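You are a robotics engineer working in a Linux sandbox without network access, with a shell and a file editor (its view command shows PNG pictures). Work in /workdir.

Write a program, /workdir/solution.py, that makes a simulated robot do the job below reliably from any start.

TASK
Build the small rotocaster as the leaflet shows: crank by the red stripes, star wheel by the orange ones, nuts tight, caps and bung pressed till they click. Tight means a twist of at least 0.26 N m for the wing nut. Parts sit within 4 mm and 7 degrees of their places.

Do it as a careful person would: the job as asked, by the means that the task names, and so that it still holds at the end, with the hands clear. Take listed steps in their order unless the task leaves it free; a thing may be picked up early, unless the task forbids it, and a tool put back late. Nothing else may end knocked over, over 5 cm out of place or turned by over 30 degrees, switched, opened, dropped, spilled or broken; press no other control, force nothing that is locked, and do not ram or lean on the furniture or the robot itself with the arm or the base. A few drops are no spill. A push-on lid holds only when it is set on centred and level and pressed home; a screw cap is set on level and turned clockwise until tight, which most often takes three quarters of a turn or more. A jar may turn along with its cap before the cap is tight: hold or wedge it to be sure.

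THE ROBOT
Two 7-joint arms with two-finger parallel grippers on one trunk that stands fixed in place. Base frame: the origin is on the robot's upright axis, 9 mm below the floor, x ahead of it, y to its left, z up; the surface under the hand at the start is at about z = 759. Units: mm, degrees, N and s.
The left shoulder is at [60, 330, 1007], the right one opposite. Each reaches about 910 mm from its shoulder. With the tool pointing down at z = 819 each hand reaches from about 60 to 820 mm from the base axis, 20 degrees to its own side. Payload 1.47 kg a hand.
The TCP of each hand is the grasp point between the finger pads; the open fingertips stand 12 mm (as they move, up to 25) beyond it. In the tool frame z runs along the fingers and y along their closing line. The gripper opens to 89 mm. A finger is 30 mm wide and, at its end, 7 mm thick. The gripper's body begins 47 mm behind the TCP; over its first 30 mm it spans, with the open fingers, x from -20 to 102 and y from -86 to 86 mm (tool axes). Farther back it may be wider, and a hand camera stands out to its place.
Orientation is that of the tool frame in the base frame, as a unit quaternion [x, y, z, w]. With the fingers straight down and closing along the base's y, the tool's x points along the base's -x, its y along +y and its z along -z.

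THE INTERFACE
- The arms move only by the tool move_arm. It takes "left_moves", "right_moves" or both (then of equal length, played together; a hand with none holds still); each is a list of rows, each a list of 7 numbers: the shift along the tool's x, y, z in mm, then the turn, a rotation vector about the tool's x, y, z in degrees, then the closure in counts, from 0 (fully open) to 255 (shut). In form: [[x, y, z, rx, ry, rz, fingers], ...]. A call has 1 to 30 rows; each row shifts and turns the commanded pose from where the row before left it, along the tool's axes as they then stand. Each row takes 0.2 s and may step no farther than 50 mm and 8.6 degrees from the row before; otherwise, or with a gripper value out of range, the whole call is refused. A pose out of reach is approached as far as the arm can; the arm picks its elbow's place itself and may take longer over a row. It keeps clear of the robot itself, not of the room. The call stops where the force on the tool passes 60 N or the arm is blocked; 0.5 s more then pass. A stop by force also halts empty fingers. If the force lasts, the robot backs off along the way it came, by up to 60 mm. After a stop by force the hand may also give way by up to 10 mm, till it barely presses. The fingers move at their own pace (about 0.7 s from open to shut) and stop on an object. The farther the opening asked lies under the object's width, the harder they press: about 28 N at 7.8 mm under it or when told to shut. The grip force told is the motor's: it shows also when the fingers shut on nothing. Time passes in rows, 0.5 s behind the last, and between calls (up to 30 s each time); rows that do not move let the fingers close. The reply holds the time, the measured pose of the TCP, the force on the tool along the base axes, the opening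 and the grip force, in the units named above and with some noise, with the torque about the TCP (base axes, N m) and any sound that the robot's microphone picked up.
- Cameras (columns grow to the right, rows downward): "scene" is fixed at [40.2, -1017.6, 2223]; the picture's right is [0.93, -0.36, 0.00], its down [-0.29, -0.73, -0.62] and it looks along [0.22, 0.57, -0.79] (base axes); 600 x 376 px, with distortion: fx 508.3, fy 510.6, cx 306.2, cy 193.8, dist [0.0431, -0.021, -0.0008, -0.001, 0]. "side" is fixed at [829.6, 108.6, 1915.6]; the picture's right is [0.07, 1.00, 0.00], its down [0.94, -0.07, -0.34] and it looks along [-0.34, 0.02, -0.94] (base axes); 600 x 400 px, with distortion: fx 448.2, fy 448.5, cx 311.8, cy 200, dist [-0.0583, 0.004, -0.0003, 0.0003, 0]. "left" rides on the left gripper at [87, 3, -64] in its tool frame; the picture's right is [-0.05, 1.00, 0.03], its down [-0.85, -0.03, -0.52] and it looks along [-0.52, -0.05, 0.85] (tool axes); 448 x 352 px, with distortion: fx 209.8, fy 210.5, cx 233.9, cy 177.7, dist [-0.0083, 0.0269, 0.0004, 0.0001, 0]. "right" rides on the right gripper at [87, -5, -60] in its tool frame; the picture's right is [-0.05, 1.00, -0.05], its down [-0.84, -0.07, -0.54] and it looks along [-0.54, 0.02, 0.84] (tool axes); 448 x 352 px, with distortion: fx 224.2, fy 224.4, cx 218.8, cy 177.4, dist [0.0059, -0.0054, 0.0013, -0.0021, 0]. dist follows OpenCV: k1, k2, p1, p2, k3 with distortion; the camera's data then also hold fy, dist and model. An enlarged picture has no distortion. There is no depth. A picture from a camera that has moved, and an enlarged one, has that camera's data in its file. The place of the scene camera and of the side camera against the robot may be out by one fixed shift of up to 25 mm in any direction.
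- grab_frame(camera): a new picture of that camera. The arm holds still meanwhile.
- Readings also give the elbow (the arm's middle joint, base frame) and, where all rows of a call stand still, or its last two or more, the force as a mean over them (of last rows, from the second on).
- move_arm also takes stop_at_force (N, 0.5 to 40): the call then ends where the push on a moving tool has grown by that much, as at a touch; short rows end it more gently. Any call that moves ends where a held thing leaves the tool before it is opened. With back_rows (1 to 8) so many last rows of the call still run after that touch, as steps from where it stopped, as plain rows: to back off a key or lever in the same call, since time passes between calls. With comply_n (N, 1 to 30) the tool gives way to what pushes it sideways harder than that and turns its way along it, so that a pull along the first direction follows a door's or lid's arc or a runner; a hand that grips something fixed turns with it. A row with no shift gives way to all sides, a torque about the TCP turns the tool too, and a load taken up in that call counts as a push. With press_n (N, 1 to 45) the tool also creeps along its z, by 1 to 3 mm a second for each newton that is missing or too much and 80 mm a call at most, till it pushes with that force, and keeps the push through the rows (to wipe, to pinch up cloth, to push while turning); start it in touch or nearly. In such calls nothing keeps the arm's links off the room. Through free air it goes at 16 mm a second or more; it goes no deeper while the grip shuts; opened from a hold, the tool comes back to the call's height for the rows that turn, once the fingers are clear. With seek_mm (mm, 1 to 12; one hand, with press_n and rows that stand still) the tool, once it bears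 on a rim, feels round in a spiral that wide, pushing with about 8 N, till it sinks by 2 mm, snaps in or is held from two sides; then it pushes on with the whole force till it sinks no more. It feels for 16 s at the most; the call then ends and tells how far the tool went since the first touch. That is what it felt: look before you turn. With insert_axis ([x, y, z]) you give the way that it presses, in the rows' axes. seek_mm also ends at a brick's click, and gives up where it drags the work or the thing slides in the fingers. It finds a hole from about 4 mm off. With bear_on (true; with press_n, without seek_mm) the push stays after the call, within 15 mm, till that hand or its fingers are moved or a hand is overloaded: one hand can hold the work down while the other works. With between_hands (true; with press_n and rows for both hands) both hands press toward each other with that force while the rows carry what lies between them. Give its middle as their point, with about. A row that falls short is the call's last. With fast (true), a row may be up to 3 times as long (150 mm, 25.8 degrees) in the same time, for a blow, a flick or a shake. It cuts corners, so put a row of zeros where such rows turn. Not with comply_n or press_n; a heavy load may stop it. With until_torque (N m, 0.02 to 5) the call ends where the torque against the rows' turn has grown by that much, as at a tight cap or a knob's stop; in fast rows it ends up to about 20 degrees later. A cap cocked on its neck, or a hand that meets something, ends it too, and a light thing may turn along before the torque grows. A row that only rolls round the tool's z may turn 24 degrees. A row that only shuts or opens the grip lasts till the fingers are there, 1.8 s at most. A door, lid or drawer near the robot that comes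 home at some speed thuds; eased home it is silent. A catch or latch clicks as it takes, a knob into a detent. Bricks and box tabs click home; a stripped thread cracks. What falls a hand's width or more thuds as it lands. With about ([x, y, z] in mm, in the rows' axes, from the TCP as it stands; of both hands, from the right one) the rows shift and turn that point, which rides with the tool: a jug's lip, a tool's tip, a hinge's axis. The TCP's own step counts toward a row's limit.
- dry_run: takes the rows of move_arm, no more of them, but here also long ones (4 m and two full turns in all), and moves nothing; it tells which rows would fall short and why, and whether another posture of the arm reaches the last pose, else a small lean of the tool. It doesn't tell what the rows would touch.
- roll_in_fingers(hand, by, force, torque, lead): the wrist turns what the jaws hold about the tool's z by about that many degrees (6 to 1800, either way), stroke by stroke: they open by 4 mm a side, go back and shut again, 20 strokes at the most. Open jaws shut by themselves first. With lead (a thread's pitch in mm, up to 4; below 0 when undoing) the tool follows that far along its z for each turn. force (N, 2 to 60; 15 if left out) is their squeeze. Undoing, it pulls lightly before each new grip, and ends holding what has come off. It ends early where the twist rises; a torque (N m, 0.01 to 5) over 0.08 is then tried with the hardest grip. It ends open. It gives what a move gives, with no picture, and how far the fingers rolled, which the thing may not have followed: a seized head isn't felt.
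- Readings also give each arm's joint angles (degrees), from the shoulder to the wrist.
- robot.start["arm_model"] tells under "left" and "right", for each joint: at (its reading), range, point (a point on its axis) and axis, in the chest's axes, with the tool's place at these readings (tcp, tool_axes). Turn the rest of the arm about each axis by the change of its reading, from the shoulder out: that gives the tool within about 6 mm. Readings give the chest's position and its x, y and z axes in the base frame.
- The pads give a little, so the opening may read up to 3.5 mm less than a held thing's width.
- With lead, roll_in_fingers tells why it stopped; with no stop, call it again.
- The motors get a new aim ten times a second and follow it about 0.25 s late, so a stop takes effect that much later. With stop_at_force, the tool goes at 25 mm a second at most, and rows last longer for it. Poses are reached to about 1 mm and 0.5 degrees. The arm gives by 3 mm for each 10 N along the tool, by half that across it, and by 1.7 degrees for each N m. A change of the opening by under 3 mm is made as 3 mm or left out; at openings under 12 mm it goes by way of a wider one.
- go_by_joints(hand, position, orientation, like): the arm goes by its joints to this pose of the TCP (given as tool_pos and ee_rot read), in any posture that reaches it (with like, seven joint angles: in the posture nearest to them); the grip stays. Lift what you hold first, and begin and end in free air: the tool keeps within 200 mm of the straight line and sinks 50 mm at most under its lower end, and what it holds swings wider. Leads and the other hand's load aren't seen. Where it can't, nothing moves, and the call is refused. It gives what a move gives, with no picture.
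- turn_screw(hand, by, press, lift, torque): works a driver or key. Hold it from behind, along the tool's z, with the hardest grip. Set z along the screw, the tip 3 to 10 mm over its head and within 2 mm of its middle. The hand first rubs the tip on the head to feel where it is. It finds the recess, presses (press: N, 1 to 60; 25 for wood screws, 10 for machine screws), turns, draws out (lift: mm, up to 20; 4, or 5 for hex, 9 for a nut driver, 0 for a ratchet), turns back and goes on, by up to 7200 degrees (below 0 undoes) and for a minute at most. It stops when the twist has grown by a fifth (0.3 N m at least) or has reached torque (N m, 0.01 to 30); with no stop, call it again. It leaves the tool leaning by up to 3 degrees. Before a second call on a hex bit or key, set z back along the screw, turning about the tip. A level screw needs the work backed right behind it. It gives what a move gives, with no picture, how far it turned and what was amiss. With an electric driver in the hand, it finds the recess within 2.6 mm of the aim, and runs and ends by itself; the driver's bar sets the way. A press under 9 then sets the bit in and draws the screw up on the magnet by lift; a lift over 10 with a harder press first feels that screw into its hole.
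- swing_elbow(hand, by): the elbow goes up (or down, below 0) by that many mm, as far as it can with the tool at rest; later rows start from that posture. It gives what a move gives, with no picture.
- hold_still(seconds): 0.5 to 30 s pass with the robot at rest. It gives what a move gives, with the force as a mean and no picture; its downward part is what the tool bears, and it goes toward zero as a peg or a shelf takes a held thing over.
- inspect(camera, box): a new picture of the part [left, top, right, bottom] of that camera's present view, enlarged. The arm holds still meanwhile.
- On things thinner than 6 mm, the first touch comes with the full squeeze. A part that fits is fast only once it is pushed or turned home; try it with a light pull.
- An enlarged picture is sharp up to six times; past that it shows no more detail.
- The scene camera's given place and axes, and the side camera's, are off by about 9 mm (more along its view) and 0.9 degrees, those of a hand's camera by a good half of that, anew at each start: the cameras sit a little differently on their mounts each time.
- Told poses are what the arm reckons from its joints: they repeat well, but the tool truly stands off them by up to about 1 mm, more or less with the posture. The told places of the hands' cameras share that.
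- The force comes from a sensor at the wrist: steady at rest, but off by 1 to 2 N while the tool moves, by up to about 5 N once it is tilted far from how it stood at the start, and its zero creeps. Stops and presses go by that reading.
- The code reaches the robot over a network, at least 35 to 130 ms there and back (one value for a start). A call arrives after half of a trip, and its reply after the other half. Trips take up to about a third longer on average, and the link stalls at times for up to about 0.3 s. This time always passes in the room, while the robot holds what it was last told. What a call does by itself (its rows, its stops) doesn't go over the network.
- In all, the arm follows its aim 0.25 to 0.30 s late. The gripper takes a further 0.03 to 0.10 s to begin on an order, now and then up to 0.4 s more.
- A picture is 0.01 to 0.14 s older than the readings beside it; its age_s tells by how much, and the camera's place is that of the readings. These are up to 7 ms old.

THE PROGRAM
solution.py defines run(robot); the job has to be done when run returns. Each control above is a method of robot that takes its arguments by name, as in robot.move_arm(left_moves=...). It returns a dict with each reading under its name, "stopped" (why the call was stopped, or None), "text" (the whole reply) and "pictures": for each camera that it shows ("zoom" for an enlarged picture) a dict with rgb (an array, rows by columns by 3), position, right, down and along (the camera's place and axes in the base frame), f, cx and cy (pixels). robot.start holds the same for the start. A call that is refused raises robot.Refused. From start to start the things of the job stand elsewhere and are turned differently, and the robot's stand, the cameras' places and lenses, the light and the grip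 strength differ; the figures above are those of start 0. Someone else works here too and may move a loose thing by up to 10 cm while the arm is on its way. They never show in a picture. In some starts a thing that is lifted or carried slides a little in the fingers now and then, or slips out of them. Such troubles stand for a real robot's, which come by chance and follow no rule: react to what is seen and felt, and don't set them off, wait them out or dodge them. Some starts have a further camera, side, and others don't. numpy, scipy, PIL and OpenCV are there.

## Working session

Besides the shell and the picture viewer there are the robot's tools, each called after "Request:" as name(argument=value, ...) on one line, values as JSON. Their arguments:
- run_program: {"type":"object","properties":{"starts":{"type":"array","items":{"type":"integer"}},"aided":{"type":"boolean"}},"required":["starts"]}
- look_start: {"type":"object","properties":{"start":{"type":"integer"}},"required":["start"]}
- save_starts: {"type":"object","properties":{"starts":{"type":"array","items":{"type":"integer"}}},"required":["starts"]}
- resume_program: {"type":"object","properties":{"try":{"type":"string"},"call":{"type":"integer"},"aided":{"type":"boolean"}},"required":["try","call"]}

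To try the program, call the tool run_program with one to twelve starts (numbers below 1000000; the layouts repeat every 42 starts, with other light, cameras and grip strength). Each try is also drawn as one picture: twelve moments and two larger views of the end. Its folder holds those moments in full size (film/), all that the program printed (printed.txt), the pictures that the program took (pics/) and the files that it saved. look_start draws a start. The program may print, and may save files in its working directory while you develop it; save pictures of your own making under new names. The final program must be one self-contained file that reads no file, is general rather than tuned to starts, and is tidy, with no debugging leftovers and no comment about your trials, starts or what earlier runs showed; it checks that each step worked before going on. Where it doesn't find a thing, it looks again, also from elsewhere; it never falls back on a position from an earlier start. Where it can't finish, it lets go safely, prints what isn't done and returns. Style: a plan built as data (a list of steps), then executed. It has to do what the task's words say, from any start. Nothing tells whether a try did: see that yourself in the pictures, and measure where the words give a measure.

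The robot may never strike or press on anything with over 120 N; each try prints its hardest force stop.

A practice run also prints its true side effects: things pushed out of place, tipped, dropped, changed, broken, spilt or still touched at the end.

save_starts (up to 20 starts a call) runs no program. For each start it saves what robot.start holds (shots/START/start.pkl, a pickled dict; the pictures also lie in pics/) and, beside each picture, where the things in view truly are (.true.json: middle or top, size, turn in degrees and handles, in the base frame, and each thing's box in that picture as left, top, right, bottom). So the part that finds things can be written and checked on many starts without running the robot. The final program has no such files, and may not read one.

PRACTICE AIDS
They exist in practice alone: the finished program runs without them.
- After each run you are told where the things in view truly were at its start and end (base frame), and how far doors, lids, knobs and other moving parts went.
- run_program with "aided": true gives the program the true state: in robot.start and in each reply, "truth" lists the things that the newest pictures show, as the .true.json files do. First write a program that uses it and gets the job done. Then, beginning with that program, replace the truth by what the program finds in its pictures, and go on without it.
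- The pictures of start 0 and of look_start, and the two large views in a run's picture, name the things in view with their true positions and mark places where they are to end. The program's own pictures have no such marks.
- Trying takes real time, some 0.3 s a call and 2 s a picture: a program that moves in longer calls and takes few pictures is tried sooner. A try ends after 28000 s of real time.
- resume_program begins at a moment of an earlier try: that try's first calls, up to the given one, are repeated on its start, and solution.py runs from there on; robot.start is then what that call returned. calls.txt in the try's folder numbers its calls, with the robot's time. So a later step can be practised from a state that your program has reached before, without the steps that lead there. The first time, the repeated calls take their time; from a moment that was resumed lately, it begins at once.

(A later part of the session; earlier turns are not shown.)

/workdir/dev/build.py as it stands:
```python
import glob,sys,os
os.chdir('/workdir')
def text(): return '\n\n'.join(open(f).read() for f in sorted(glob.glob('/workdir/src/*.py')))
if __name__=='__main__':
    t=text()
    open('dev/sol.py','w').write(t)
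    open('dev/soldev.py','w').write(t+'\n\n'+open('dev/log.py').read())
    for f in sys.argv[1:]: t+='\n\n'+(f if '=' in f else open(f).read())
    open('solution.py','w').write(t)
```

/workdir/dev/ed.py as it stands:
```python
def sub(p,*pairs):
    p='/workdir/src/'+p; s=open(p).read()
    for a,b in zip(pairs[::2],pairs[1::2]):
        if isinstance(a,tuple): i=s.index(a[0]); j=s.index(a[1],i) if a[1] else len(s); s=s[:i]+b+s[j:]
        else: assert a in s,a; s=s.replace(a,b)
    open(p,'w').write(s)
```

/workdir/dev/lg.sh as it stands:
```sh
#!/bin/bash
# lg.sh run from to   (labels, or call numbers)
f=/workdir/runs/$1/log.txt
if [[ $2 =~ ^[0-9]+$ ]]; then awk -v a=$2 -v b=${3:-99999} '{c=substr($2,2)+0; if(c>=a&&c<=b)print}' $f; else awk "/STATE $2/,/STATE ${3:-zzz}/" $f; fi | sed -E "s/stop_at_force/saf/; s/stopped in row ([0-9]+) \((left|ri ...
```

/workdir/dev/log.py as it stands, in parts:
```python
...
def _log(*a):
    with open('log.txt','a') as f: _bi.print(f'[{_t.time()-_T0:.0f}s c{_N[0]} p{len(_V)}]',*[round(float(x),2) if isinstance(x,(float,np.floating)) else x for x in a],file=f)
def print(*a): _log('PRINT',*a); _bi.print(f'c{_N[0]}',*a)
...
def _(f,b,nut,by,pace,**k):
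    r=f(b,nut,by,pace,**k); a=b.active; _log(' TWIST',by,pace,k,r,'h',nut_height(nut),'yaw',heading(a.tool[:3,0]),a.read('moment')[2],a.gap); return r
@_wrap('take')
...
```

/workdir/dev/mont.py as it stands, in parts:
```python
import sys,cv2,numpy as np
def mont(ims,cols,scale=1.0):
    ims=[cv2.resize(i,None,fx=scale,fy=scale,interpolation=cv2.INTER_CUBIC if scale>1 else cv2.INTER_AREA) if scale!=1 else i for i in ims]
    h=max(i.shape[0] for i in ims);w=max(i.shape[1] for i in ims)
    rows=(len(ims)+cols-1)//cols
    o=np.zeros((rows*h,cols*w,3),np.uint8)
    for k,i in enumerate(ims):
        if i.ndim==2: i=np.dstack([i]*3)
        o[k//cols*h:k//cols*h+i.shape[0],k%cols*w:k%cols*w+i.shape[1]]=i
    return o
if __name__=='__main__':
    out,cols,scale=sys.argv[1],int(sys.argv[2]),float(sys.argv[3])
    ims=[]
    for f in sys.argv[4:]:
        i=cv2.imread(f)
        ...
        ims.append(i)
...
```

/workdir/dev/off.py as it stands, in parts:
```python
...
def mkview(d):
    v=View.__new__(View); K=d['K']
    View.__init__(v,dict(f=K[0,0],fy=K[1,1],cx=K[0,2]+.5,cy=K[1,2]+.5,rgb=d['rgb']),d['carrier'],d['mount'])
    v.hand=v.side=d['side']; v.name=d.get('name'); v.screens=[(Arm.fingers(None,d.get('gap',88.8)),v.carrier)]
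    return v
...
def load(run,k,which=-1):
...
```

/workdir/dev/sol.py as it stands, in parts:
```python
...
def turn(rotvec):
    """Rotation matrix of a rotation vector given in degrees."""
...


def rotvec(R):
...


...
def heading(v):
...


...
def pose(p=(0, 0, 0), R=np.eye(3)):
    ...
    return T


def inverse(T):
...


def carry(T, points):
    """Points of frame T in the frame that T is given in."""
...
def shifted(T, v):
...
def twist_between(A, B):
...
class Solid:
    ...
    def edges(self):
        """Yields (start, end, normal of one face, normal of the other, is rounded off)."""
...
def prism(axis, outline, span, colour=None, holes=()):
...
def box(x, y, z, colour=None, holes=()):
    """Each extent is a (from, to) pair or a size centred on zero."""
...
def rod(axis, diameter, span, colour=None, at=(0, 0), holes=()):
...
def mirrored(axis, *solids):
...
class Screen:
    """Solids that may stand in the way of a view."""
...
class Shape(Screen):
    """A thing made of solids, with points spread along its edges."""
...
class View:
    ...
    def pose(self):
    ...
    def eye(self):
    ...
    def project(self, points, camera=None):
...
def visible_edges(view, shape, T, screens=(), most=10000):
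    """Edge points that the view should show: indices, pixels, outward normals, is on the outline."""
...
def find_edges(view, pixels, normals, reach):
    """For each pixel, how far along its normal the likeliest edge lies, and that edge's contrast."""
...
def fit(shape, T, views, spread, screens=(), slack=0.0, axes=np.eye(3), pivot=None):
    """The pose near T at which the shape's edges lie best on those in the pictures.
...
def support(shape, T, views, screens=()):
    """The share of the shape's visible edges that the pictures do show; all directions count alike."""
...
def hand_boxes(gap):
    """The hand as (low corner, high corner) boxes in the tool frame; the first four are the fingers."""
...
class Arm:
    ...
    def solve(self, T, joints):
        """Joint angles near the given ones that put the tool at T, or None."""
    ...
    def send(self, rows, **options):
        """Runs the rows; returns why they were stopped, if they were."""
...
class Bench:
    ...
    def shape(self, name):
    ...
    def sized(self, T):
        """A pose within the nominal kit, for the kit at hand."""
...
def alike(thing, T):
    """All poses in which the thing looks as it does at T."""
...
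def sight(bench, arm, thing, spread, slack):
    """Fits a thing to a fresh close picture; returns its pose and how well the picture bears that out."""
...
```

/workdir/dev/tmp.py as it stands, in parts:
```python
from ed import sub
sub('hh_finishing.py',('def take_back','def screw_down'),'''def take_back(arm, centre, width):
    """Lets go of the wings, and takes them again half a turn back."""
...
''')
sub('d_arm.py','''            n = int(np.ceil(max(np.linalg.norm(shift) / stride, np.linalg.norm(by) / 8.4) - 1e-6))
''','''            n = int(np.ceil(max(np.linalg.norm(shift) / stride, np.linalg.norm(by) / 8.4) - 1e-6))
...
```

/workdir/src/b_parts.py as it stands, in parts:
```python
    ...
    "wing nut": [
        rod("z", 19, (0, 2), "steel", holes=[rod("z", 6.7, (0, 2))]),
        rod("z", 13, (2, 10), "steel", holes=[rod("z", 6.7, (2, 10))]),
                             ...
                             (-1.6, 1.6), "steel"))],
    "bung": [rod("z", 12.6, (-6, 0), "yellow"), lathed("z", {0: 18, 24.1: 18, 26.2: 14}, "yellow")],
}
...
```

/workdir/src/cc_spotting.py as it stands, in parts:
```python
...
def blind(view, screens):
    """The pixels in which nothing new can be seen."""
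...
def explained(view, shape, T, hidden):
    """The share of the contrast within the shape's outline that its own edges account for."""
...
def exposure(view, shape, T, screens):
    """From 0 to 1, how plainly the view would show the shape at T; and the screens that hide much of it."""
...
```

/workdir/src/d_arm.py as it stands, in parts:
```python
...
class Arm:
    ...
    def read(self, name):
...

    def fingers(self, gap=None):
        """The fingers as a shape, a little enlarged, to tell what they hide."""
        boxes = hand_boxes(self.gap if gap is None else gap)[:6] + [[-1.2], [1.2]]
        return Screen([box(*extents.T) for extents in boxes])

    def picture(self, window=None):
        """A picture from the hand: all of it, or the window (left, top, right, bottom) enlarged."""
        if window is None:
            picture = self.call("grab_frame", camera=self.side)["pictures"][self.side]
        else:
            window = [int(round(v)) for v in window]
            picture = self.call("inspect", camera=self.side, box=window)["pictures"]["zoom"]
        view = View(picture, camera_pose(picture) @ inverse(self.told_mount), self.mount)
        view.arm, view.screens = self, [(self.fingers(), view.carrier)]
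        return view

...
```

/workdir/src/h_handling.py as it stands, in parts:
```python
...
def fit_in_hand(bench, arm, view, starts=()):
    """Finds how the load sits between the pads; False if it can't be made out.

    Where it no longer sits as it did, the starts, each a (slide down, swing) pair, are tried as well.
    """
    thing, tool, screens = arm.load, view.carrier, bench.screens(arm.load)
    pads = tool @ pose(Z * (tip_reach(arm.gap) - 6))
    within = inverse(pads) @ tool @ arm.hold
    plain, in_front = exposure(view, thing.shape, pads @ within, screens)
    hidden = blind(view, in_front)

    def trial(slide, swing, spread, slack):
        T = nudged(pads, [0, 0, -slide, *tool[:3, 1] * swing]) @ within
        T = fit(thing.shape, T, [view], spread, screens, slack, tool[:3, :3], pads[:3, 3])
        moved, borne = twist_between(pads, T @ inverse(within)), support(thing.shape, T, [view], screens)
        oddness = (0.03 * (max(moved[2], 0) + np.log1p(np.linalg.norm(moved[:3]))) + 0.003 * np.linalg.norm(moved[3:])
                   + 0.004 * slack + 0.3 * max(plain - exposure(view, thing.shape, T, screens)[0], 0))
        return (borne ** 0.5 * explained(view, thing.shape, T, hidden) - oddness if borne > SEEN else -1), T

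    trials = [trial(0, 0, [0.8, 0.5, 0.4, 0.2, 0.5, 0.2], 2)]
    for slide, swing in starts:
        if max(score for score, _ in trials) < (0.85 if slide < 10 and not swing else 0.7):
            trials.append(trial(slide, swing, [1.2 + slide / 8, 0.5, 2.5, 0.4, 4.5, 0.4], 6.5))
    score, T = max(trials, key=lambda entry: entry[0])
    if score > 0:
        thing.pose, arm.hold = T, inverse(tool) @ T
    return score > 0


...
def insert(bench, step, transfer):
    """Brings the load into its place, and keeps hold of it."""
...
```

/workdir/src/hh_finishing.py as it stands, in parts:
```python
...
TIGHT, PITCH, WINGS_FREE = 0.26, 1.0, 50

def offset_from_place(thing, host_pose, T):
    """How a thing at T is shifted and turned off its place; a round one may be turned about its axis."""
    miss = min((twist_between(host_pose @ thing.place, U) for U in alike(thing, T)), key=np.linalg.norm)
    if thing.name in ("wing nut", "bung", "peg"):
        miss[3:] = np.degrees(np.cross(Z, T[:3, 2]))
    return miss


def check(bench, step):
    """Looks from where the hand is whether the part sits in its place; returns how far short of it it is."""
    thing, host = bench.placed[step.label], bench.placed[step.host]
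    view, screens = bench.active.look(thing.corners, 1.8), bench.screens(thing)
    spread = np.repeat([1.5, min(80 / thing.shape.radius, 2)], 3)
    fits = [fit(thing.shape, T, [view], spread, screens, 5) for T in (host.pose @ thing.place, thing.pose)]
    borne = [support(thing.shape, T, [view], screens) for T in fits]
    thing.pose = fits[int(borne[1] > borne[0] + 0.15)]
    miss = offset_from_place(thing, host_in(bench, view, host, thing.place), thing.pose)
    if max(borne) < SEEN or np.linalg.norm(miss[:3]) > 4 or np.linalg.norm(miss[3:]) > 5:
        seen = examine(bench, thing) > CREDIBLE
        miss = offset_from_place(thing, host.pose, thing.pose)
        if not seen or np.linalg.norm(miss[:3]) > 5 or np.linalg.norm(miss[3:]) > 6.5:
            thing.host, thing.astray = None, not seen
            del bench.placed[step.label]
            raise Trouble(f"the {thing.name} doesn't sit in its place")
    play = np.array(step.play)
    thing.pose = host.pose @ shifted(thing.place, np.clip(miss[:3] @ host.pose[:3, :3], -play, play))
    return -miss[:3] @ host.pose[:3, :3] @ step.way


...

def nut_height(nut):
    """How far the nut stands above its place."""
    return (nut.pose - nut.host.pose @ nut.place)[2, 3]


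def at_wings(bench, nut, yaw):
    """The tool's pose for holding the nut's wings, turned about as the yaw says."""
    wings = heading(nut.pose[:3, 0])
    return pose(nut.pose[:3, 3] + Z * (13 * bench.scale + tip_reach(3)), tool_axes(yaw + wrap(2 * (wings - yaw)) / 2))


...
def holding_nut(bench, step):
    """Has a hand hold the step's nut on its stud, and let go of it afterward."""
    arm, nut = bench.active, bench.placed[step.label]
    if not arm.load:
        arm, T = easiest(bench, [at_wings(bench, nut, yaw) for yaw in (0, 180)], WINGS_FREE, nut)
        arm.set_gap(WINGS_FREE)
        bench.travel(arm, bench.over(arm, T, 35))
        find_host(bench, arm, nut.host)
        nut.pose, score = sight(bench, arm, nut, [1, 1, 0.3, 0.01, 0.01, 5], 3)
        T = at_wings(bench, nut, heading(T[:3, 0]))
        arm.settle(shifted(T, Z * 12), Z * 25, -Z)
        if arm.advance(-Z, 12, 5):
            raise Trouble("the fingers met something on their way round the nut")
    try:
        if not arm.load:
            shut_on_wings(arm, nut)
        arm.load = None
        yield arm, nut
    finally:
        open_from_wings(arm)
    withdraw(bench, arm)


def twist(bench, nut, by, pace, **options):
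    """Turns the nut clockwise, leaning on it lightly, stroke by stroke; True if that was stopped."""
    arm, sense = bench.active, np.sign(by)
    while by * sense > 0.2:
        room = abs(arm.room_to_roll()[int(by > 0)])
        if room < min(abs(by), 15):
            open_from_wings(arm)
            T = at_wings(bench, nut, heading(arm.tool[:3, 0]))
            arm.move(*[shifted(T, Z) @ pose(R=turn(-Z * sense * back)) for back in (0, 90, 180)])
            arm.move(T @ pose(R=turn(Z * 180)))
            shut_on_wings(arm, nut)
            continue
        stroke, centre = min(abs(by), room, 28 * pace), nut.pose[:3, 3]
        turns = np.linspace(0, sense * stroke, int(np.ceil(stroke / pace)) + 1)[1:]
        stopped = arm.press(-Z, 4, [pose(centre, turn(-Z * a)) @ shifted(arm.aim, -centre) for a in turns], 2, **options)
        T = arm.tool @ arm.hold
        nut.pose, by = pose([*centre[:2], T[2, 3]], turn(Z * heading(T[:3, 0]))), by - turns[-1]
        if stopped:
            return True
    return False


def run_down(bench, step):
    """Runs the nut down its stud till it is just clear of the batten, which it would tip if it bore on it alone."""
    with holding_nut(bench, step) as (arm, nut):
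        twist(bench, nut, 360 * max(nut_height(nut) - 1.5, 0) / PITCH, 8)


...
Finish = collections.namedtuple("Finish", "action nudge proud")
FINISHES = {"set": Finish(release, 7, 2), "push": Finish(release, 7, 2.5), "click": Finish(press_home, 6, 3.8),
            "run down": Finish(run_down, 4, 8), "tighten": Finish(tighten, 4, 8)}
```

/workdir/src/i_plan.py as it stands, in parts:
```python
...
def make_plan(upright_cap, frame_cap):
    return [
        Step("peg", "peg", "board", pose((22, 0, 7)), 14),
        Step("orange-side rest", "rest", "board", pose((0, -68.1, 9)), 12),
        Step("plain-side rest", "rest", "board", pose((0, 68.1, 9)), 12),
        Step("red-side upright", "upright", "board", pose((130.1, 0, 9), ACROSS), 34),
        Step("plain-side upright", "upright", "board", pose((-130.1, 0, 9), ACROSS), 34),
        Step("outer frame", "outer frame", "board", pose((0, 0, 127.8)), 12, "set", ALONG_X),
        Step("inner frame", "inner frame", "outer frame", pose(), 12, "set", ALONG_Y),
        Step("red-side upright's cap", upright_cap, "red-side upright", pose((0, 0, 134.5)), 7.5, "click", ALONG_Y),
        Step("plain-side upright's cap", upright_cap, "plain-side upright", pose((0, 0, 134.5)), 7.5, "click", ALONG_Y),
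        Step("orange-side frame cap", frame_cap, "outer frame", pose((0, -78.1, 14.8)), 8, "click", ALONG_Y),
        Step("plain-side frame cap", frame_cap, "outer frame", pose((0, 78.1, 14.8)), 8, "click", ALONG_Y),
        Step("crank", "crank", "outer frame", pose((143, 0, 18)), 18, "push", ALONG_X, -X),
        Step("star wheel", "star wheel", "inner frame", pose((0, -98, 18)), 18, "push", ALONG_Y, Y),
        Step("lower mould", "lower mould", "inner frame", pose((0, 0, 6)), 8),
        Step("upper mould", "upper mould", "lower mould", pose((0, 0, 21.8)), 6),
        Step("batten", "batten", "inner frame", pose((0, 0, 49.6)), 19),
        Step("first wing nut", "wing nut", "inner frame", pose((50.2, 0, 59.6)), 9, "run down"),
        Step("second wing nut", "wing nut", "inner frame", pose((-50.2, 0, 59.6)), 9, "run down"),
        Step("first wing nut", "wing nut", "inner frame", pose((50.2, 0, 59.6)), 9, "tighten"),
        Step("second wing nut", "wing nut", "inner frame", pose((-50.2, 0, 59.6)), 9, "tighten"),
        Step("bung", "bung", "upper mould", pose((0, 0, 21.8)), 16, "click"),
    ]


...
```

View /tmp/s.png

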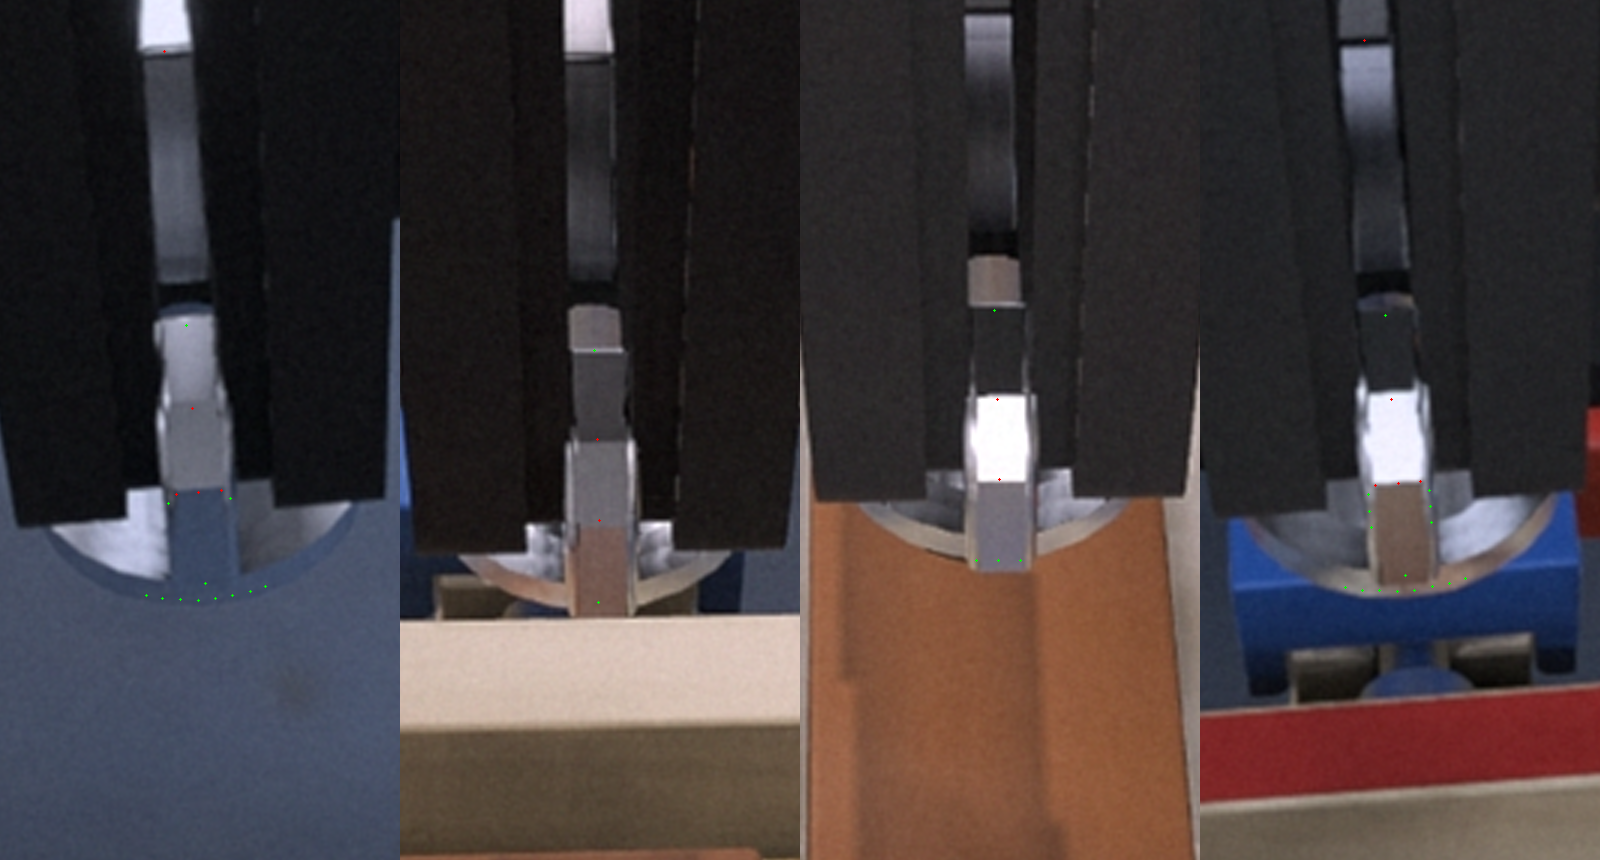

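```bash
cd /workdir/dev && sed -n 1,204p ../src/cc_spotting.py | grep -n "def \|fingers" ; sed -n '/^def blind/,/^def attitudes/p' ../src/cc_spotting.py; sed -n '/^def exposure/,/^def merit/p' ../src/cc_spotting.py;  sed -n '/^def merit/,+12p' ../src/cc_spotting.py; cat > t1.py <<'E'
from off import *
ims=[]
for run,k,groups in((21,0,((2,),(4,6,9,15),(23,25,27))),(18,0,((170,172),))):
    b,V=load(run,k)
    for idx in groups:
      H=inverse(V[idx[0]-1].carrier)@V[idx[0]-1].d['fits'][0][1]
      for i in idx:
        v=V[i-1]; T=v.carrier@H; sh=b.shape('wing nut'); R=v.carrier[:3,:3]
        v.screens=[(Screen([box(*e.T) for e in hand_boxes(v.gap)[:6]+[[.7,.2,0],[-.7,-.2,-.2]]]),v.carrier)]
        print(i, round(support(sh,T,[v]),2),len(visible_edges(v,sh,T)[0]),'expl',explained(v,sh,T,blind(v,[])),exposure(v,sh,T,[])[0])
        for d,sp,sl in((0,[.8,.5,.4,.2,.5,.2],2),(0,[1.2,.5,2.5,.4,4.5,.4],6.5),(3,[.8,.5,.4,.2,.5,.2],2),(3,[1.2,.5,2.5,.4,4.5,.4],6.5),(1.5,[.8,.5,.4,.2,.5,.2],2),(1.5,[1.2,.5,2.5,.4,4.5,.4],6.5)):
            U=fit(sh,shifted(T,Z*d),[v],sp,[],sl,R,carry(v.carrier,Z*19)); print('   ',d,sl,((U-T)[:3,3]@R).round(1),(rotvec(U@inverse(T))@R).round(1),round(support(sh,U,[v]),2),end='')
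        print()
        if i!=idx[0]: continue
        K=3; im=cv2.resize(v.rgb.clip(0,255).astype(np.uint8)[...,::-1],None,fx=K,fy=K,interpolation=cv2.INTER_CUBIC)
        _,px,_,o=visible_edges(v,sh,T,[])
        for p,oo in zip((px+.5)*K-.5,o): cv2.circle(im,tuple(np.int32(p.round())),1,(0,255,0) if oo else (0,0,255),-1)
        c=np.int32(px.mean(0)*K); im=cv2.copyMakeBorder(im,400,400,400,400,0)[c[1]+200:c[1]+960,c[0]+200:c[0]+600]; ims.append(im[::-1,::-1])
cv2.imwrite('/tmp/s.png',np.hstack(ims))
E
python3 t1.py
```

```text
18:def tints(rgb):
37:    def __init__(self, view):
45:    def likeness(self, colour):
51:    def __missing__(self, colour):
58:def hull(pixels):
62:def paint(canvas, pixels, value):
66:def covered(view, screens):
80:def blind(view, screens):
89:    def __init__(self, view, shape, hidden, grain):
98:    def best(self, T, reach):
124:def blobs(view, colour, hidden):
133:def attitudes(up, symmetry, step):
140:def explained(view, shape, T, hidden):
152:def exposure(view, shape, T, screens):
164:def merit(shape, T, views, screens):
177:def spot(view, shape, kind, ups, levels, screens):
196:def distinct(trials, shape, kind, most):
def blind(view, screens):
    """The pixels in which nothing new can be seen."""
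    return covered(view, [*view.screens, *screens]) | view.palette.blank


class Matcher:
    """Compares drawings of a shape with the colours of a view whose pixels are `grain` mm wide."""
    BORDER, UNSEEN = 100, 0.3

    def __init__(self, view, shape, hidden, grain):
        zoom = np.clip(3 * grain / np.sqrt(shape.radius), 0.1, 1)
        self.view, self.shape, self.zoom = view, shape, zoom
        self.colours = sorted({solid.colour for solid in shape.solids})
        maps = [view.palette[colour] for colour in self.colours]
        maps = [np.where(hidden, np.float32(self.UNSEEN), m) for m in maps + [np.max(maps, axis=0)]]
        self.maps = [np.pad(cv2.resize(m, None, None, zoom, zoom, cv2.INTER_AREA), self.BORDER,
                            constant_values=self.UNSEEN) for m in maps]

    def best(self, T, reach):
        """How well the shape can be made to match by moving it up to `reach` pixels, and its pose then."""
        points = carry(T, self.shape.vertices)
        pixels = (np.clip(self.view.project(points), -5000, 5000) + 0.5) * self.zoom - 0.5 + self.BORDER
        reach = int(reach * self.zoom)
        low = np.maximum(pixels.min(0) - 3, reach).astype(int)
        high = np.minimum(pixels.max(0) + 5, np.array(self.maps[0].shape[::-1]) - reach).astype(int)
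        if (high - low < 3).any():
            return 0.0, T
        labels = np.zeros((high - low)[::-1] * 3, np.uint8)
        corners = (pixels - low) * 3 + 1
        for i in np.argsort(np.maximum.reduceat(points[:, 2], [span.start for span in self.shape.spans])):
            paint(labels, corners[self.shape.spans[i]], self.colours.index(self.shape.solids[i].colour) + 1)
        labels = labels[1::3, 1::3]
        areas = [labels == i + 1 for i in range(len(self.colours))]
        weights = np.sqrt([area.sum() + 1e-6 for area in areas])
        areas.append((cv2.dilate(labels, np.ones((5, 5))) > 0) & (labels == 0))
        window = tuple(slice(a - reach, b + reach) for a, b in zip(low[::-1], high[::-1]))
        scores = sum(cv2.matchTemplate(m[window], np.float32(area * weight / max(area.sum(), 1)), cv2.TM_CCORR)
                     for m, area, weight in zip(self.maps, areas, [*weights / weights.sum(), -0.6]))
        _, score, _, at = cv2.minMaxLoc(scores)
        middle = carry(T, self.shape.middle)
        moved = self.view.on_level(self.view.project(middle) + (np.array(at) - reach) / self.zoom, middle[2])
        return score, shifted(T, moved - middle)


def blobs(view, colour, hidden):
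    """Yields the centre, half the extent and the area, in pixels, of each patch of a colour."""
    mask = (view.palette[colour] > 0.5) & view.palette.over_table & ~hidden
    joined = cv2.morphologyEx(mask.astype(np.uint8), cv2.MORPH_CLOSE, np.ones((3, 3)))
    _, _, stats, centres = cv2.connectedComponentsWithStats(joined)
    for i in np.argsort(-stats[1:, 4])[:6] + 1:
        yield centres[i], stats[i, 2:4].max() / 2, stats[i, 4]


def attitudes(up, symmetry, step):
def exposure(view, shape, T, screens):
    """From 0 to 1, how plainly the view would show the shape at T; and the screens that hide much of it."""
    points = carry(T, shape.skin[::len(shape.skin) // 60 + 1])
    pixels = view.project(points)
    shown = view.shows(pixels) & (sample(view.rgb, pixels).max(-1) > 0)
    if shown.mean() < 0.2:
        return 0.0, []
    screens = [*view.screens, *screens]
    free = [unhidden(points, view.eye, [screen]) for screen in screens]
    return np.all([shown, *free], axis=0).mean() ** 3, [screen for screen, f in zip(screens, free) if f.mean() < 0.7]


def merit(shape, T, views, screens):
def merit(shape, T, views, screens):
    """From 0 to 1, how well the views bear out that the shape stands at T."""
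    total, weights = 0.0, 0.1
    for view in views:
        weight, in_front = exposure(view, shape, T, screens)
        if weight > 0.01:
            hidden = blind(view, in_front)
            colours = Matcher(view, shape, hidden, view.grain(carry(T, shape.middle))).best(T, 0)[0]
            edges = support(shape, T, [view], screens) * explained(view, shape, T, hidden)
            total, weights = total + weight * np.sqrt(max(colours, 0) * edges), weights + weight
    return total / weights


2 0.77 120 expl 0.9730179 0.1457938474996355
    0 2 [ 0.5 -0.  -0.3] [0.  0.7 0. ] 0.8    0 6.5 [ 1.7 -0.  -1.5] [0.  1.  0.1] 0.8    3 2 [ 1.1 -0.  -2.7] [0.  0.2 0. ] 0.75    3 6.5 [ 1.8 -0.  -1.5] [0.1 1.  0.1] 0.8    1.5 2 [ 1.5 -0.  -1.4] [0.  0.6 0. ] 0.84    1.5 6.5 [ 1.7 -0.  -1.5] [0.1 1.  0.1] 0.8
4 0.65 116 expl 0.90293133 0.09490639495013309
    0 2 [ 0.8 -0.4 -0.3] [-0.   0.4  0.2] 0.86    0 6.5 [ 1.7 -0.4 -1.4] [-0.   0.5  0.4] 0.89    3 2 [ 0.4 -0.4 -2.8] [0.  0.3 0.4] 0.85    3 6.5 [ 1.8 -0.4 -1.5] [-0.   0.5  0.4] 0.89    1.5 2 [ 1.6 -0.4 -1.3] [-0.   0.4  0.3] 0.89    1.5 6.5 [ 1.8 -0.4 -1.4] [-0.   0.5  0.4] 0.89
6 0.67 116 expl 0.92688173 0.09490639495013309
    0 2 [ 0.6 -0.4 -0.2] [0.  0.3 0.3] 0.85    0 6.5 [ 1.2 -0.4 -0.8] [0.  0.5 0.5] 0.88    3 2 [-2.  -0.3 -3.1] [-0.1 -0.2  0.4] 0.78    3 6.5 [ 1.2 -0.4 -0.8] [0.  0.5 0.5] 0.89    1.5 2 [ 1.4 -0.4 -1.1] [0.  0.3 0.3] 0.88    1.5 6.5 [ 1.2 -0.4 -0.8] [0.  0.5 0.5] 0.89
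9 0.67 116 expl 0.9329652 0.09490639495013309
    0 2 [ 0.7 -0.4 -0.3] [-0.   0.3  0.3] 0.87    0 6.5 [ 1.5 -0.3 -1.1] [-0.1  0.5  0.5] 0.92    3 2 [-1.9 -0.4 -2.7] [-0.   0.4  0.3] 0.74    3 6.5 [ 1.5 -0.3 -1.1] [-0.1  0.5  0.5] 0.92    1.5 2 [ 1.5 -0.4 -1.2] [-0.   0.3  0.3] 0.91    1.5 6.5 [ 1.4 -0.3 -1.1] [-0.   0.4  0.6] 0.93
15 0.7 116 expl 0.9549336 0.09490639495013309
    0 2 [ 0.6 -0.3 -0.1] [0.  0.4 0.3] 0.88    0 6.5 [ 1.4 -0.3 -1. ] [0.  0.7 0.5] 0.89    3 2 [-1.8 -0.4 -3. ] [0.  0.2 0.2] 0.69    3 6.5 [ 1.6 -0.3 -1.2] [0.  0.7 0.5] 0.89    1.5 2 [ 1.5 -0.3 -1.3] [0.  0.4 0.3] 0.89    1.5 6.5 [ 1.6 -0.3 -1.2] [0.1 0.7 0.5] 0.89
23 0.77 120 expl 0.8427035 0.08437143952525201
    0 2 [ 0.2 -0.4 -0. ] [-0.   0.4  0.1] 0.83    0 6.5 [ 0.1 -0.3  0.2] [-0.   0.7  0.6] 0.88    3 2 [ 0.2 -0.1 -3. ] [0.  0.3 0.1] 0.66    3 6.5 [ 0.3 -0.4 -0.1] [-0.1  0.7  0.3] 0.84    1.5 2 [ 1.3 -0.4 -1.5] [-0.   0.1  0.2] 0.85    1.5 6.5 [ 0.3 -0.4 -0.1] [-0.1  0.7  0.2] 0.84
25 0.76 120 expl 0.85816354 0.08437143952525201
    0 2 [ 0.2 -0.3 -0.1] [-0.   0.4  0.3] 0.86    0 6.5 [ 0.4 -0.3 -0.3] [-0.   0.6  0.5] 0.88    3 2 [ 0.2 -0.3 -2.9] [-0.1  0.3  0.5] 0.75    3 6.5 [-2.7 -0.3  2. ] [-0.2 -1.6  0.5] 0.89    1.5 2 [ 1.2 -0.3 -1.4] [-0.   0.1  0.3] 0.88    1.5 6.5 [ 0.5 -0.3 -0.3] [-0.   0.6  0.5] 0.88
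27 0.72 120 expl 0.83755934 0.08437143952525201
    0 2 [ 0.2 -0.4 -0.1] [0.  0.4 0.2] 0.78    0 6.5 [ 0.4 -0.4 -0.3] [0.1 0.7 0.5] 0.82    3 2 [-0.5 -0.3 -2.9] [-0.  -0.1  0.4] 0.73    3 6.5 [ 1.4 -0.3 -1.6] [0.1 0.4 0.5] 0.84    1.5 2 [ 1.2 -0.4 -1.4] [0.  0.2 0.2] 0.81    1.5 6.5 [ 1.4 -0.3 -1.6] [0.1 0.3 0.5] 0.84
170 0.83 120 expl 0.97591364 0.13169504246920782
    0 2 [ 0.4 -0.   0. ] [0.  0.5 0.1] 0.88    0 6.5 [ 1.7 -0.  -1.4] [-0.   0.8  0.2] 0.92    3 2 [ 0.9  0.  -2.6] [-0.   0.   0.1] 0.79    3 6.5 [ 1.7 -0.  -1.4] [-0.   0.8  0.2] 0.92    1.5 2 [ 1.5 -0.  -1.3] [0.  0.6 0.1] 0.91    1.5 6.5 [ 1.7 -0.  -1.4] [-0.   0.8  0.2] 0.92
172 0.85 120 expl 0.9798733 0.13169504246920782
    0 2 [ 0.2 -0.   0.1] [-0.   0.8 -0. ] 0.83    0 6.5 [ 0.1 -0.1  0.4] [ 0.2  1.6 -0.2] 0.89    3 2 [ 0.9 -0.1 -2.6] [-0. -0. -0.] 0.76    3 6.5 [ 0.2 -0.1  0.3] [ 0.2  1.5 -0.2] 0.88    1.5 2 [ 1.4 -0.1 -1.3] [-0.   0.4 -0. ] 0.87    1.5 6.5 [ 0.1 -0.1  0.4] [ 0.2  1.6 -0.2] 0.88
```

View /tmp/s.png

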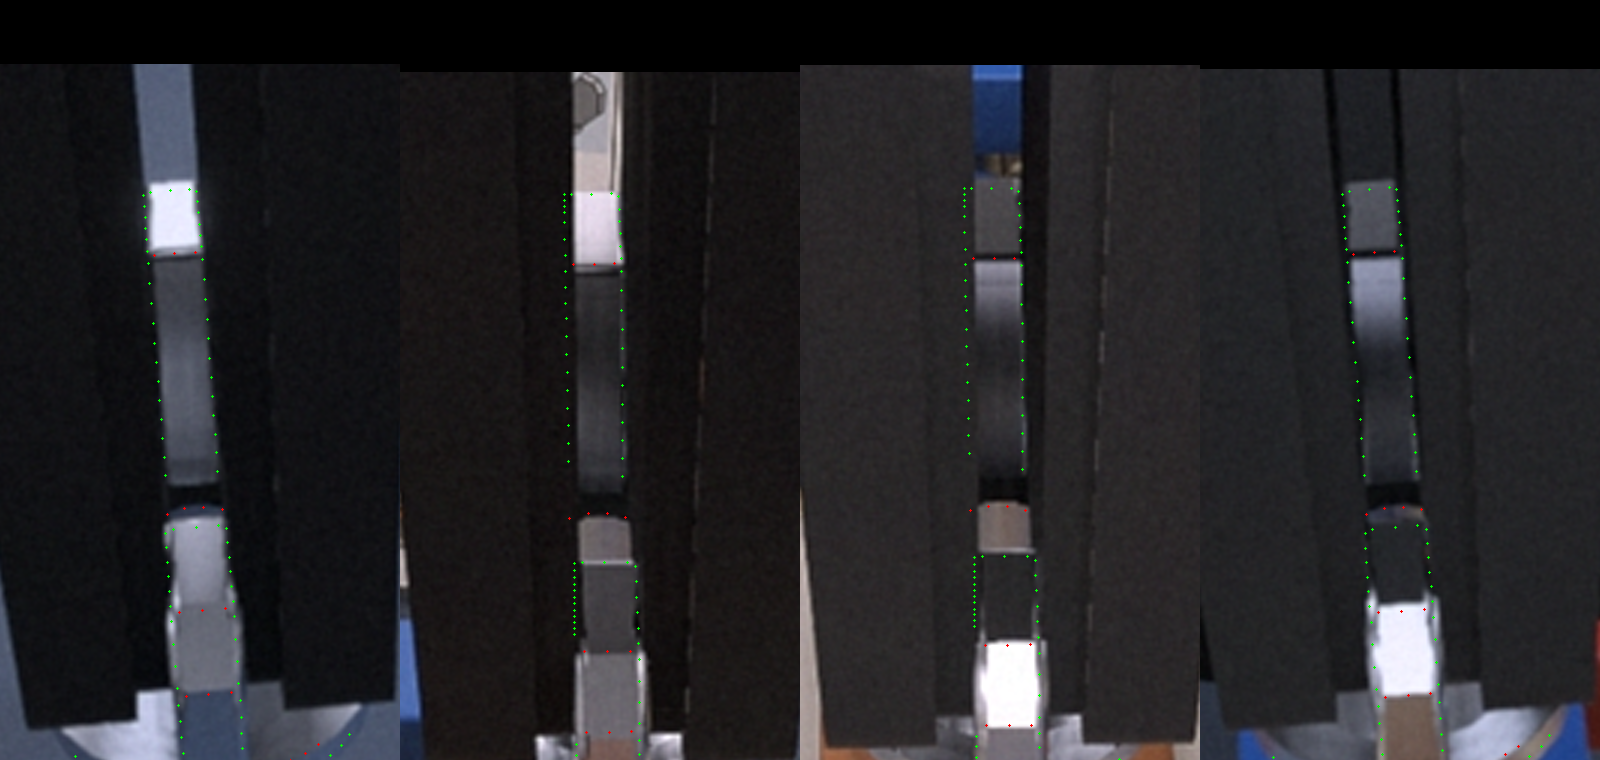

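```bash
cd /workdir/dev && cat > t2.py <<'E'
from off import *
def ends(solids): return np.array([x[:2] for s in solids for x in s.edges()])
def model(d): return [rod("z", d.D, (0, d.f), "steel", holes=[rod("z", d.h, (0, d.f))]), rod("z", d.d, (d.f, d.H), "steel", holes=[rod("z", d.h, (d.f, d.H))]),
   *mirrored("x", prism("y", [(5.3, 2), (12.3, 4.4), (d.x1, d.z1), (d.x2, d.z2), (d.x3, d.z3), (d.x4, d.z3), (5.3, 10)], (-d.t, d.t), "steel"))]
d=dict(D=19,f=2,h=6.7,d=13,H=10,x1=18.3,z1=11,x2=18.4,z2=17.6,x3=16.1,z3=21,x4=10.3,t=1.6); d0=dict(d)
obs=[]
for run,k,groups,table in((21,0,((2,),(4,6),(23,25)),(1,3,22)),(18,0,((170,172),),(169,))):
    b,V=load(run,k); s=b.scale
    for idx in groups:
      H=inverse(V[idx[0]-1].carrier)@V[idx[0]-1].d['fits'][0][1]
      for i in idx:
        v=V[i-1]; v.screens=[(Screen([box(*e.T) for e in hand_boxes(v.gap)[:6]+[[.7,.2,0],[-.7,-.2,-.2]]]),v.carrier)]; obs.append((v,v.carrier@H,v.carrier[:3,:3],1))
    for i in table: v=V[i-1]; assert v.d['fits'][0][0]=='wing nut'; obs.append((v,v.d['fits'][0][2],v.carrier[:3,:3],0))
for it in range(4):
    sh=Shape(model(NS(**d)),s); Js=[];rs=[];ws=[]
    def pts(dd): E=ends(model(NS(**dd)))[sh.index]; return s*(E[:,0]+sh.share[:,None]*(E[:,1]-E[:,0]))
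    dP=[(pts({**d,k:d[k]+1e-3})-pts(d))*1e3 for k in d]
    for v,T,R,_ in obs:
        T=fit(sh,T,[v],[.2,.5,.2,.2,.2,.5],[],1,R)
        i,px,n,o=visible_edges(v,sh,T); off,c=find_edges(v,px,n,4)
        Js.append(np.array([((v.project(carry(T,sh.points[i]+1e-3*q[i]))-px)*n).sum(1)*1e3 for q in dP]).T); rs.append(off); ws.append(np.clip((c-2)/10,0,1))
    J,r,w0=np.vstack(Js),np.concatenate(rs),np.concatenate(ws); x=np.zeros(len(d))
    for k in range(6):
        w=w0/(1+((J@x-r)/1.5)**2)**2; x=np.linalg.solve(J.T@(J*w[:,None])+30*np.eye(len(d)),J.T@(w*r)+30*np.array([d0[k]-d[k] for k in d]))
    for k,xx in zip(d,x): d[k]+=xx
print({k:round(float(v),2) for k,v in d.items()})
sh=Shape(model(NS(**d)),s)
for v,T,R,h in obs:
    if h:
        for dd,sp,sl in((0,[.8,.5,.4,.2,.5,.2],2),(0,[1.2,.5,2.5,.4,4.5,.4],6.5),(3,[.8,.5,.4,.2,.5,.2],2),(3,[.4,.5,2.5,.4,4.5,.4],6.5),(1.5,[.4,.5,.8,.2,.5,.2],2)):
            U=fit(sh,shifted(T,Z*dd),[v],sp,[],sl,R,carry(v.carrier,Z*19)); print('  ',dd,sl,((U-T)[:3,3]@R).round(1),(rotvec(U@inverse(T))@R).round(1)[1],round(support(sh,U,[v]),2),round(explained(v,sh,U,blind(v,[])),2),end='')
        print()
E
python3 t2.py; sed -n '/^def explained/,/^def exposure/p' ../src/cc_spotting.py
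```

```text
{'D': 19.46, 'f': 2.24, 'h': 6.65, 'd': 13.37, 'H': 10.17, 'x1': 18.78, 'z1': 10.86, 'x2': 18.67, 'z2': 17.92, 'x3': 16.2, 'z3': 21.4, 'x4': 10.36, 't': 1.49}
   0 2 [ 0.3 -0.1 -0.1] 0.4 0.89 0.98   0 6.5 [ 0.4 -0.1 -0.2] 0.6 0.89 0.98   3 2 [ 0.9 -0.1 -2.8] 0.2 0.78 0.83   3 6.5 [ 0.4 -0.1 -0.2] 0.6 0.89 0.98   1.5 2 [ 0.4 -0.1 -0.3] 0.4 0.89 0.98
   0 2 [ 0.4 -0.3  0.1] 0.1 0.92 0.87   0 6.5 [ 0.4 -0.3  0.1] 0.2 0.93 0.87   3 2 [ 0.3 -0.3 -2.9] -0.1 0.79 0.85   3 6.5 [ 0.3 -0.3  0.2] 0.2 0.92 0.88   1.5 2 [ 0.5 -0.3  0. ] 0.1 0.92 0.87
   0 2 [ 0.3 -0.3  0.2] 0.1 0.89 0.94   0 6.5 [ 0.1 -0.3  0.4] 0.2 0.9 0.93   3 2 [-1.6 -0.3 -3.1] 0.3 0.67 0.89   3 6.5 [-0.3 -0.3  0.9] 0.2 0.9 0.94   1.5 2 [ 0.1 -0.3  0.4] 0.1 0.89 0.94
   0 2 [ 0.  -0.3 -0. ] -0.1 0.92 0.83   0 6.5 [-0.  -0.3 -0. ] -0.2 0.93 0.84   3 2 [ 0.7 -0.2 -2.7] 0.1 0.8 0.42   3 6.5 [ 0.  -0.3 -0.1] -0.2 0.93 0.84   1.5 2 [ 0.2 -0.3 -0.2] -0.1 0.92 0.83
   0 2 [ 0.  -0.3 -0.1] -0.1 0.92 0.85   0 6.5 [ 0.  -0.3 -0.1] -0.1 0.91 0.84   3 2 [ 0.6 -0.2 -2.7] 0.0 0.77 0.42   3 6.5 [-0.1 -0.3  0.1] -0.2 0.91 0.84   1.5 2 [ 0.2 -0.3 -0.2] -0.1 0.91 0.85
   0 2 [ 0.1 -0.   0. ] 0.3 0.93 0.97   0 6.5 [ 0.2 -0.  -0. ] 0.4 0.93 0.97   3 2 [ 0.9 -0.1 -2.7] 0.2 0.76 0.7   3 6.5 [ 0.2 -0.1 -0. ] 0.4 0.92 0.97   1.5 2 [ 0.3 -0.1 -0.1] 0.3 0.92 0.97
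   0 2 [ 0.1 -0.1  0. ] 0.3 0.91 0.98   0 6.5 [ 0.1 -0.1  0.1] 0.3 0.91 0.98   3 2 [ 0.9 -0.  -2.8] 0.4 0.8 0.69   3 6.5 [ 0.1 -0.1  0. ] 0.4 0.92 0.98   1.5 2 [ 0.2 -0.1 -0.1] 0.3 0.91 0.98
def explained(view, shape, T, hidden):
    """The share of the contrast within the shape's outline that its own edges account for."""
    pixels = visible_edges(view, shape, T)[1]
    rows, columns = np.nonzero(covered(view, [(shape, T)]) & ~hidden)
    if not len(rows) or not len(pixels):
        return 0.0
    near = 1.5 + shape.spacing / 2 / view.grain(carry(T, shape.middle))
    distances = cKDTree(pixels).query(np.c_[columns, rows], distance_upper_bound=near)[0]
    contrast = view.palette.contrast[rows, columns]
    return contrast @ (distances < near) / (contrast.sum() + 1e-6)


def exposure(view, shape, T, screens):
```

```bash
cd /workdir && python3 - <<'E'
import sys; sys.path.insert(0,'dev')
from ed import sub
sub('b_parts.py',('        rod("z", 19, (0, 2), "steel"','    "bung": [rod'),'''        rod("z", 19.4, (0, 2.2), "steel", holes=[rod("z", 6.7, (0, 2.2))]),
        rod("z", 13.3, (2.2, 10.2), "steel", holes=[rod("z", 6.7, (2.2, 10.2))]),
        *mirrored("x", prism("y", [(5.3, 2), (12.3, 4.4), (18.7, 10.9), (18.7, 17.9), (16.2, 21.4), (10.4, 21.4),
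                                   (5.3, 10)], (-1.55, 1.55), "steel"))],
''')
sub('d_arm.py',('    def fingers(self, gap=None):','    def picture('),'''    def fingers(self):
        """The fingers as a shape, to tell what they hide; a little enlarged unless that would cover a thin load."""
        margin = np.array([-0.7, -0.2, -0.2] if 1.5 < self.gap < 6 else [1.2] * 3)
        return Screen([box(*extents.T) for extents in hand_boxes(self.gap)[:6] + [-margin, margin]])

''')
sub('h_handling.py','[1.2 + slide / 8,','[0.9 + slide / 8,')
s=open('dev/off.py').read().replace("Arm.fingers(None,d.get('gap',88.8))","Arm.fingers(NS(gap=d.get('gap',88.8)))"); open('dev/off.py','w').write(s)
E
grep -n "fingers(" src/*.py; dev/lg.sh 021_start0 1177 1215| grep -v "{saf\|{p1}" | cut -c1-140 | head -50
```

```text
src/d_arm.py:271:    def fingers(self):
src/d_arm.py:284:        view.arm, view.screens = self, [(self.fingers(), view.carrier)]
[c1177 p30] l {p3} [443.9 127.3 967.8] F [.2 1.9 2.3] M [-.29 -.07 .11] g 3.1
[c1177 p30] TWIST 10 2 {} False h -2.43 yaw -89.11 .11 3.1
[c1178 p30] l {p3} [443.9 127.3 967.8] F [-2.1 2.1 4.9] M [-.15 -.04 .24] g 3.1
[c1178 p30] TWIST 10 2 {} False h -2.43 yaw -98.76 .24 3.1
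[c1179 p30] l {p3} [444.1 127.7 967.8] F [-1.7 2.9 4.8] M [-.03 -.05 .48] g 3.6
[c1179 p30] TWIST 10 2 {} False h -2.43 yaw -108.39 .48 3.6
[c1180 p30] X hold [-.01 -.1 .36]
[c1181 p30] X hold [-.04 -.1 .29]
[c1182 p30] X hold [-.09 -.11 .25]
[c1186 p30] == STATE second wing nut
[c1188 p31] sight inner frame [.4 .3 -.] [. -. .] sup .7
[c1189 p32] sight wing nut [-.5 .1 -.] [. -. .4] sup .56
[c1195 p32] PRINT second wing nut: the fingers missed the nuts wings
[c1197 p32] (state)
[c1199 p33] sight inner frame [-.4 -2.8 .] [. -. -.] sup .75
[c1200 p34] sight wing nut [.6 .8 .] [-. . 5.1] sup .53
[c1205 p34] PRINT second wing nut: the fingers missed the nuts wings
[c1207 p34] (state)
[c1209 p35] sight inner frame [-.1 2.7 -.] [-. -. -.1] sup .72
[c1210 p36] sight wing nut [-.9 .6 -.] [. -. .1] sup .55
```

```bash
cd /workdir && python3 - <<'E'
import sys; sys.path.insert(0,'dev')
from ed import sub
sub('hh_finishing.py',('def offset_from_place','def check('),'''def offset_from_place(thing, host_pose):
    """How a thing is shifted and turned off its place; the place of a round one turns along with it."""
    if thing.name in ("wing nut", "bung", "peg"):
        thing.place = pose(thing.place[:3, 3], turn(Z * (heading(thing.pose[:3, 0]) - heading(host_pose[:3, 0]))))
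    return min((twist_between(host_pose @ thing.place, T) for T in alike(thing, thing.pose)), key=np.linalg.norm)


''','host, thing.place), thing.pose)','host, thing.place))','offset_from_place(thing, host.pose, thing.pose)','offset_from_place(thing, host.pose)',
('def nut_height','def at_wings'),'''def nut_height(bench, step):
    """How far the step's nut stands above the batten."""
    return (bench.placed[step.label].place - bench.sized(step.at))[2, 3]


def follow_nut(arm, nut):
    """Notes how far the nut in the hand has turned and sunk."""
    T = arm.tool @ arm.hold
    nut.pose = pose([*nut.pose[:2, 3], T[2, 3]], turn(Z * heading(T[:3, 0])))
    within = inverse(nut.host.pose) @ nut.pose
    nut.place = pose([*nut.place[:2, 3], within[2, 3]], within[:3, :3])


''',
'''        nut.pose, score = sight(bench, arm, nut, [1, 1, 0.3, 0.01, 0.01, 5], 3)
''','''        check(bench, step)
''',
'''        arm.load = None
        yield arm, nut
''','''        arm.load = None
        follow_nut(arm, nut)
        yield nut
''',
'''        T = arm.tool @ arm.hold
        nut.pose, by = pose([*centre[:2], T[2, 3]], turn(Z * heading(T[:3, 0]))), by - turns[-1]
''','''        follow_nut(arm, nut)
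        by -= turns[-1]
''',
'''as (arm, nut):
        twist(bench, nut, 360 * max(nut_height(nut) - 1.5, 0) / PITCH, 8)
''','''as nut:
        twist(bench, nut, 360 * max(nut_height(bench, step) - 1.2, 0) / PITCH, 8)
    check(bench, step)
''')
s=open('src/i_plan.py').read().replace('"run down")','"run down", (1.5, 1.5, 0))').replace('"tighten")','"tighten", (1.5, 1.5, 0))'); open('src/i_plan.py','w').write(s)
s=open('dev/log.py').read().replace("nut_height(nut)","nut.place[2,3]-59.6*b.scale"); open('dev/log.py','w').write(s)
E
cat > dev/x3.py <<'E'
def tighten(b, step):
    with holding_nut(b, step) as nut:
        arm=b.active
        twist(b, nut, 1200, 3, until_torque=0.12)
        for k in range(20):
            if arm.read('moment')[2]>0.38 or arm.gap>8: break
            twist(b, nut, 3 if k<10 else 10, 1 if k<10 else 2)
        for k in range(3):
            arm.send([[0]*6]*3); _log(' X hold',arm.read('moment'))
FINISHES['tighten']=Finish(tighten,4,8)
ATTEMPTS=2
E
python3 dev/build.py dev/log.py dev/x3.py "RESUME=('018_start0',840)" "_LIMIT=1800"
```

```text
(no output)
```

Request:
resume_program(try="018_start0", call=840)

```text
start 0: the program ran to its end; ended at 2171 s after 416 calls; force stops 0; side effects: none; picture: runs/022_start0/film.png
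truly, at the start (base frame, mm): caster base board middle [487.0, 142.0, 779.0], turned -163.0 degrees; upright middle [715.0, -181.0, 833.0], turned 174.0 degrees; frame rest middle [454.0, 519.0, 815.0], turned 126.0 degrees; upright middle [709.0, -237.0, 833.0], turned 174.0 degrees; frame rest middle [395.0, 604.0, 815.0], turned -104.0 degrees; striker peg middle [780.0, -297.0, 781.0], turned -173.0 degrees; outer frame middle [644.0, 541.0, 772.0], turned 58.0 degrees; inner frame middle [340.0, 314.0, 791.0], turned -84.0 degrees; star wheel middle [648.0, -293.0, 779.0], turned 78.0 degrees; crank middle [611.0, -45.0, 768.0], turned 119.0 degrees; lower mould half middle [496.0, -390.0, 772.0], turned -109.0 degrees; upper mould half middle [368.0, -430.0, 770.0], turned 12.0 degrees; clamp batten middle [496.0, -263.0, 764.0], turned 114.0 degrees; blue bearing cap middle [560.0, -330.0, 769.0], turned -82.0 degrees; blue bearing cap middle [602.0, -143.0, 766.0], turned 155.0 degrees; black bearing cap middle [647.0, -409.0, 766.0], turned -29.0 degrees
truly, at the end (base frame, mm): caster base board middle [487.0, 142.0, 779.0], turned -163.0 degrees; upright middle [603.0, 177.0, 834.0], turned -73.0 degrees; frame rest middle [469.0, 202.0, 823.0], turned -163.0 degrees; upright middle [371.0, 107.0, 834.0], turned -73.0 degrees; frame rest middle [506.0, 81.0, 823.0], turned 16.0 degrees; striker peg middle [467.0, 136.0, 788.0], turned 109.0 degrees; outer frame middle [479.0, 139.0, 891.0], turned -163.0 degrees; inner frame middle [486.0, 150.0, 910.0], turned -163.0 degrees; star wheel middle [461.0, 230.0, 895.0], turned -163.0 degrees; crank middle [329.0, 119.0, 893.0], turned -163.0 degrees; lower mould half middle [489.0, 141.0, 896.0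], turned -163.0 degrees; upper mould half middle [489.0, 141.0, 915.0], turned 17.0 degrees; clamp batten middle [489.0, 141.0, 930.0], turned 17.0 degrees; blue bearing cap middle [371.0, 107.0, 902.0], turned 107.0 degrees; blue bearing cap middle [603.0, 177.0, 902.0], turned 106.0 degrees; black bearing cap middle [510.0, 73.0, 902.0], turned -165.0 degrees
c1230 bung: the bung won't go in
c1234 bung: the right arm refused: it found no way there; nothing moved
c1254 Not done: bung
c1254 real 1341 cpu 9 pics 29
```

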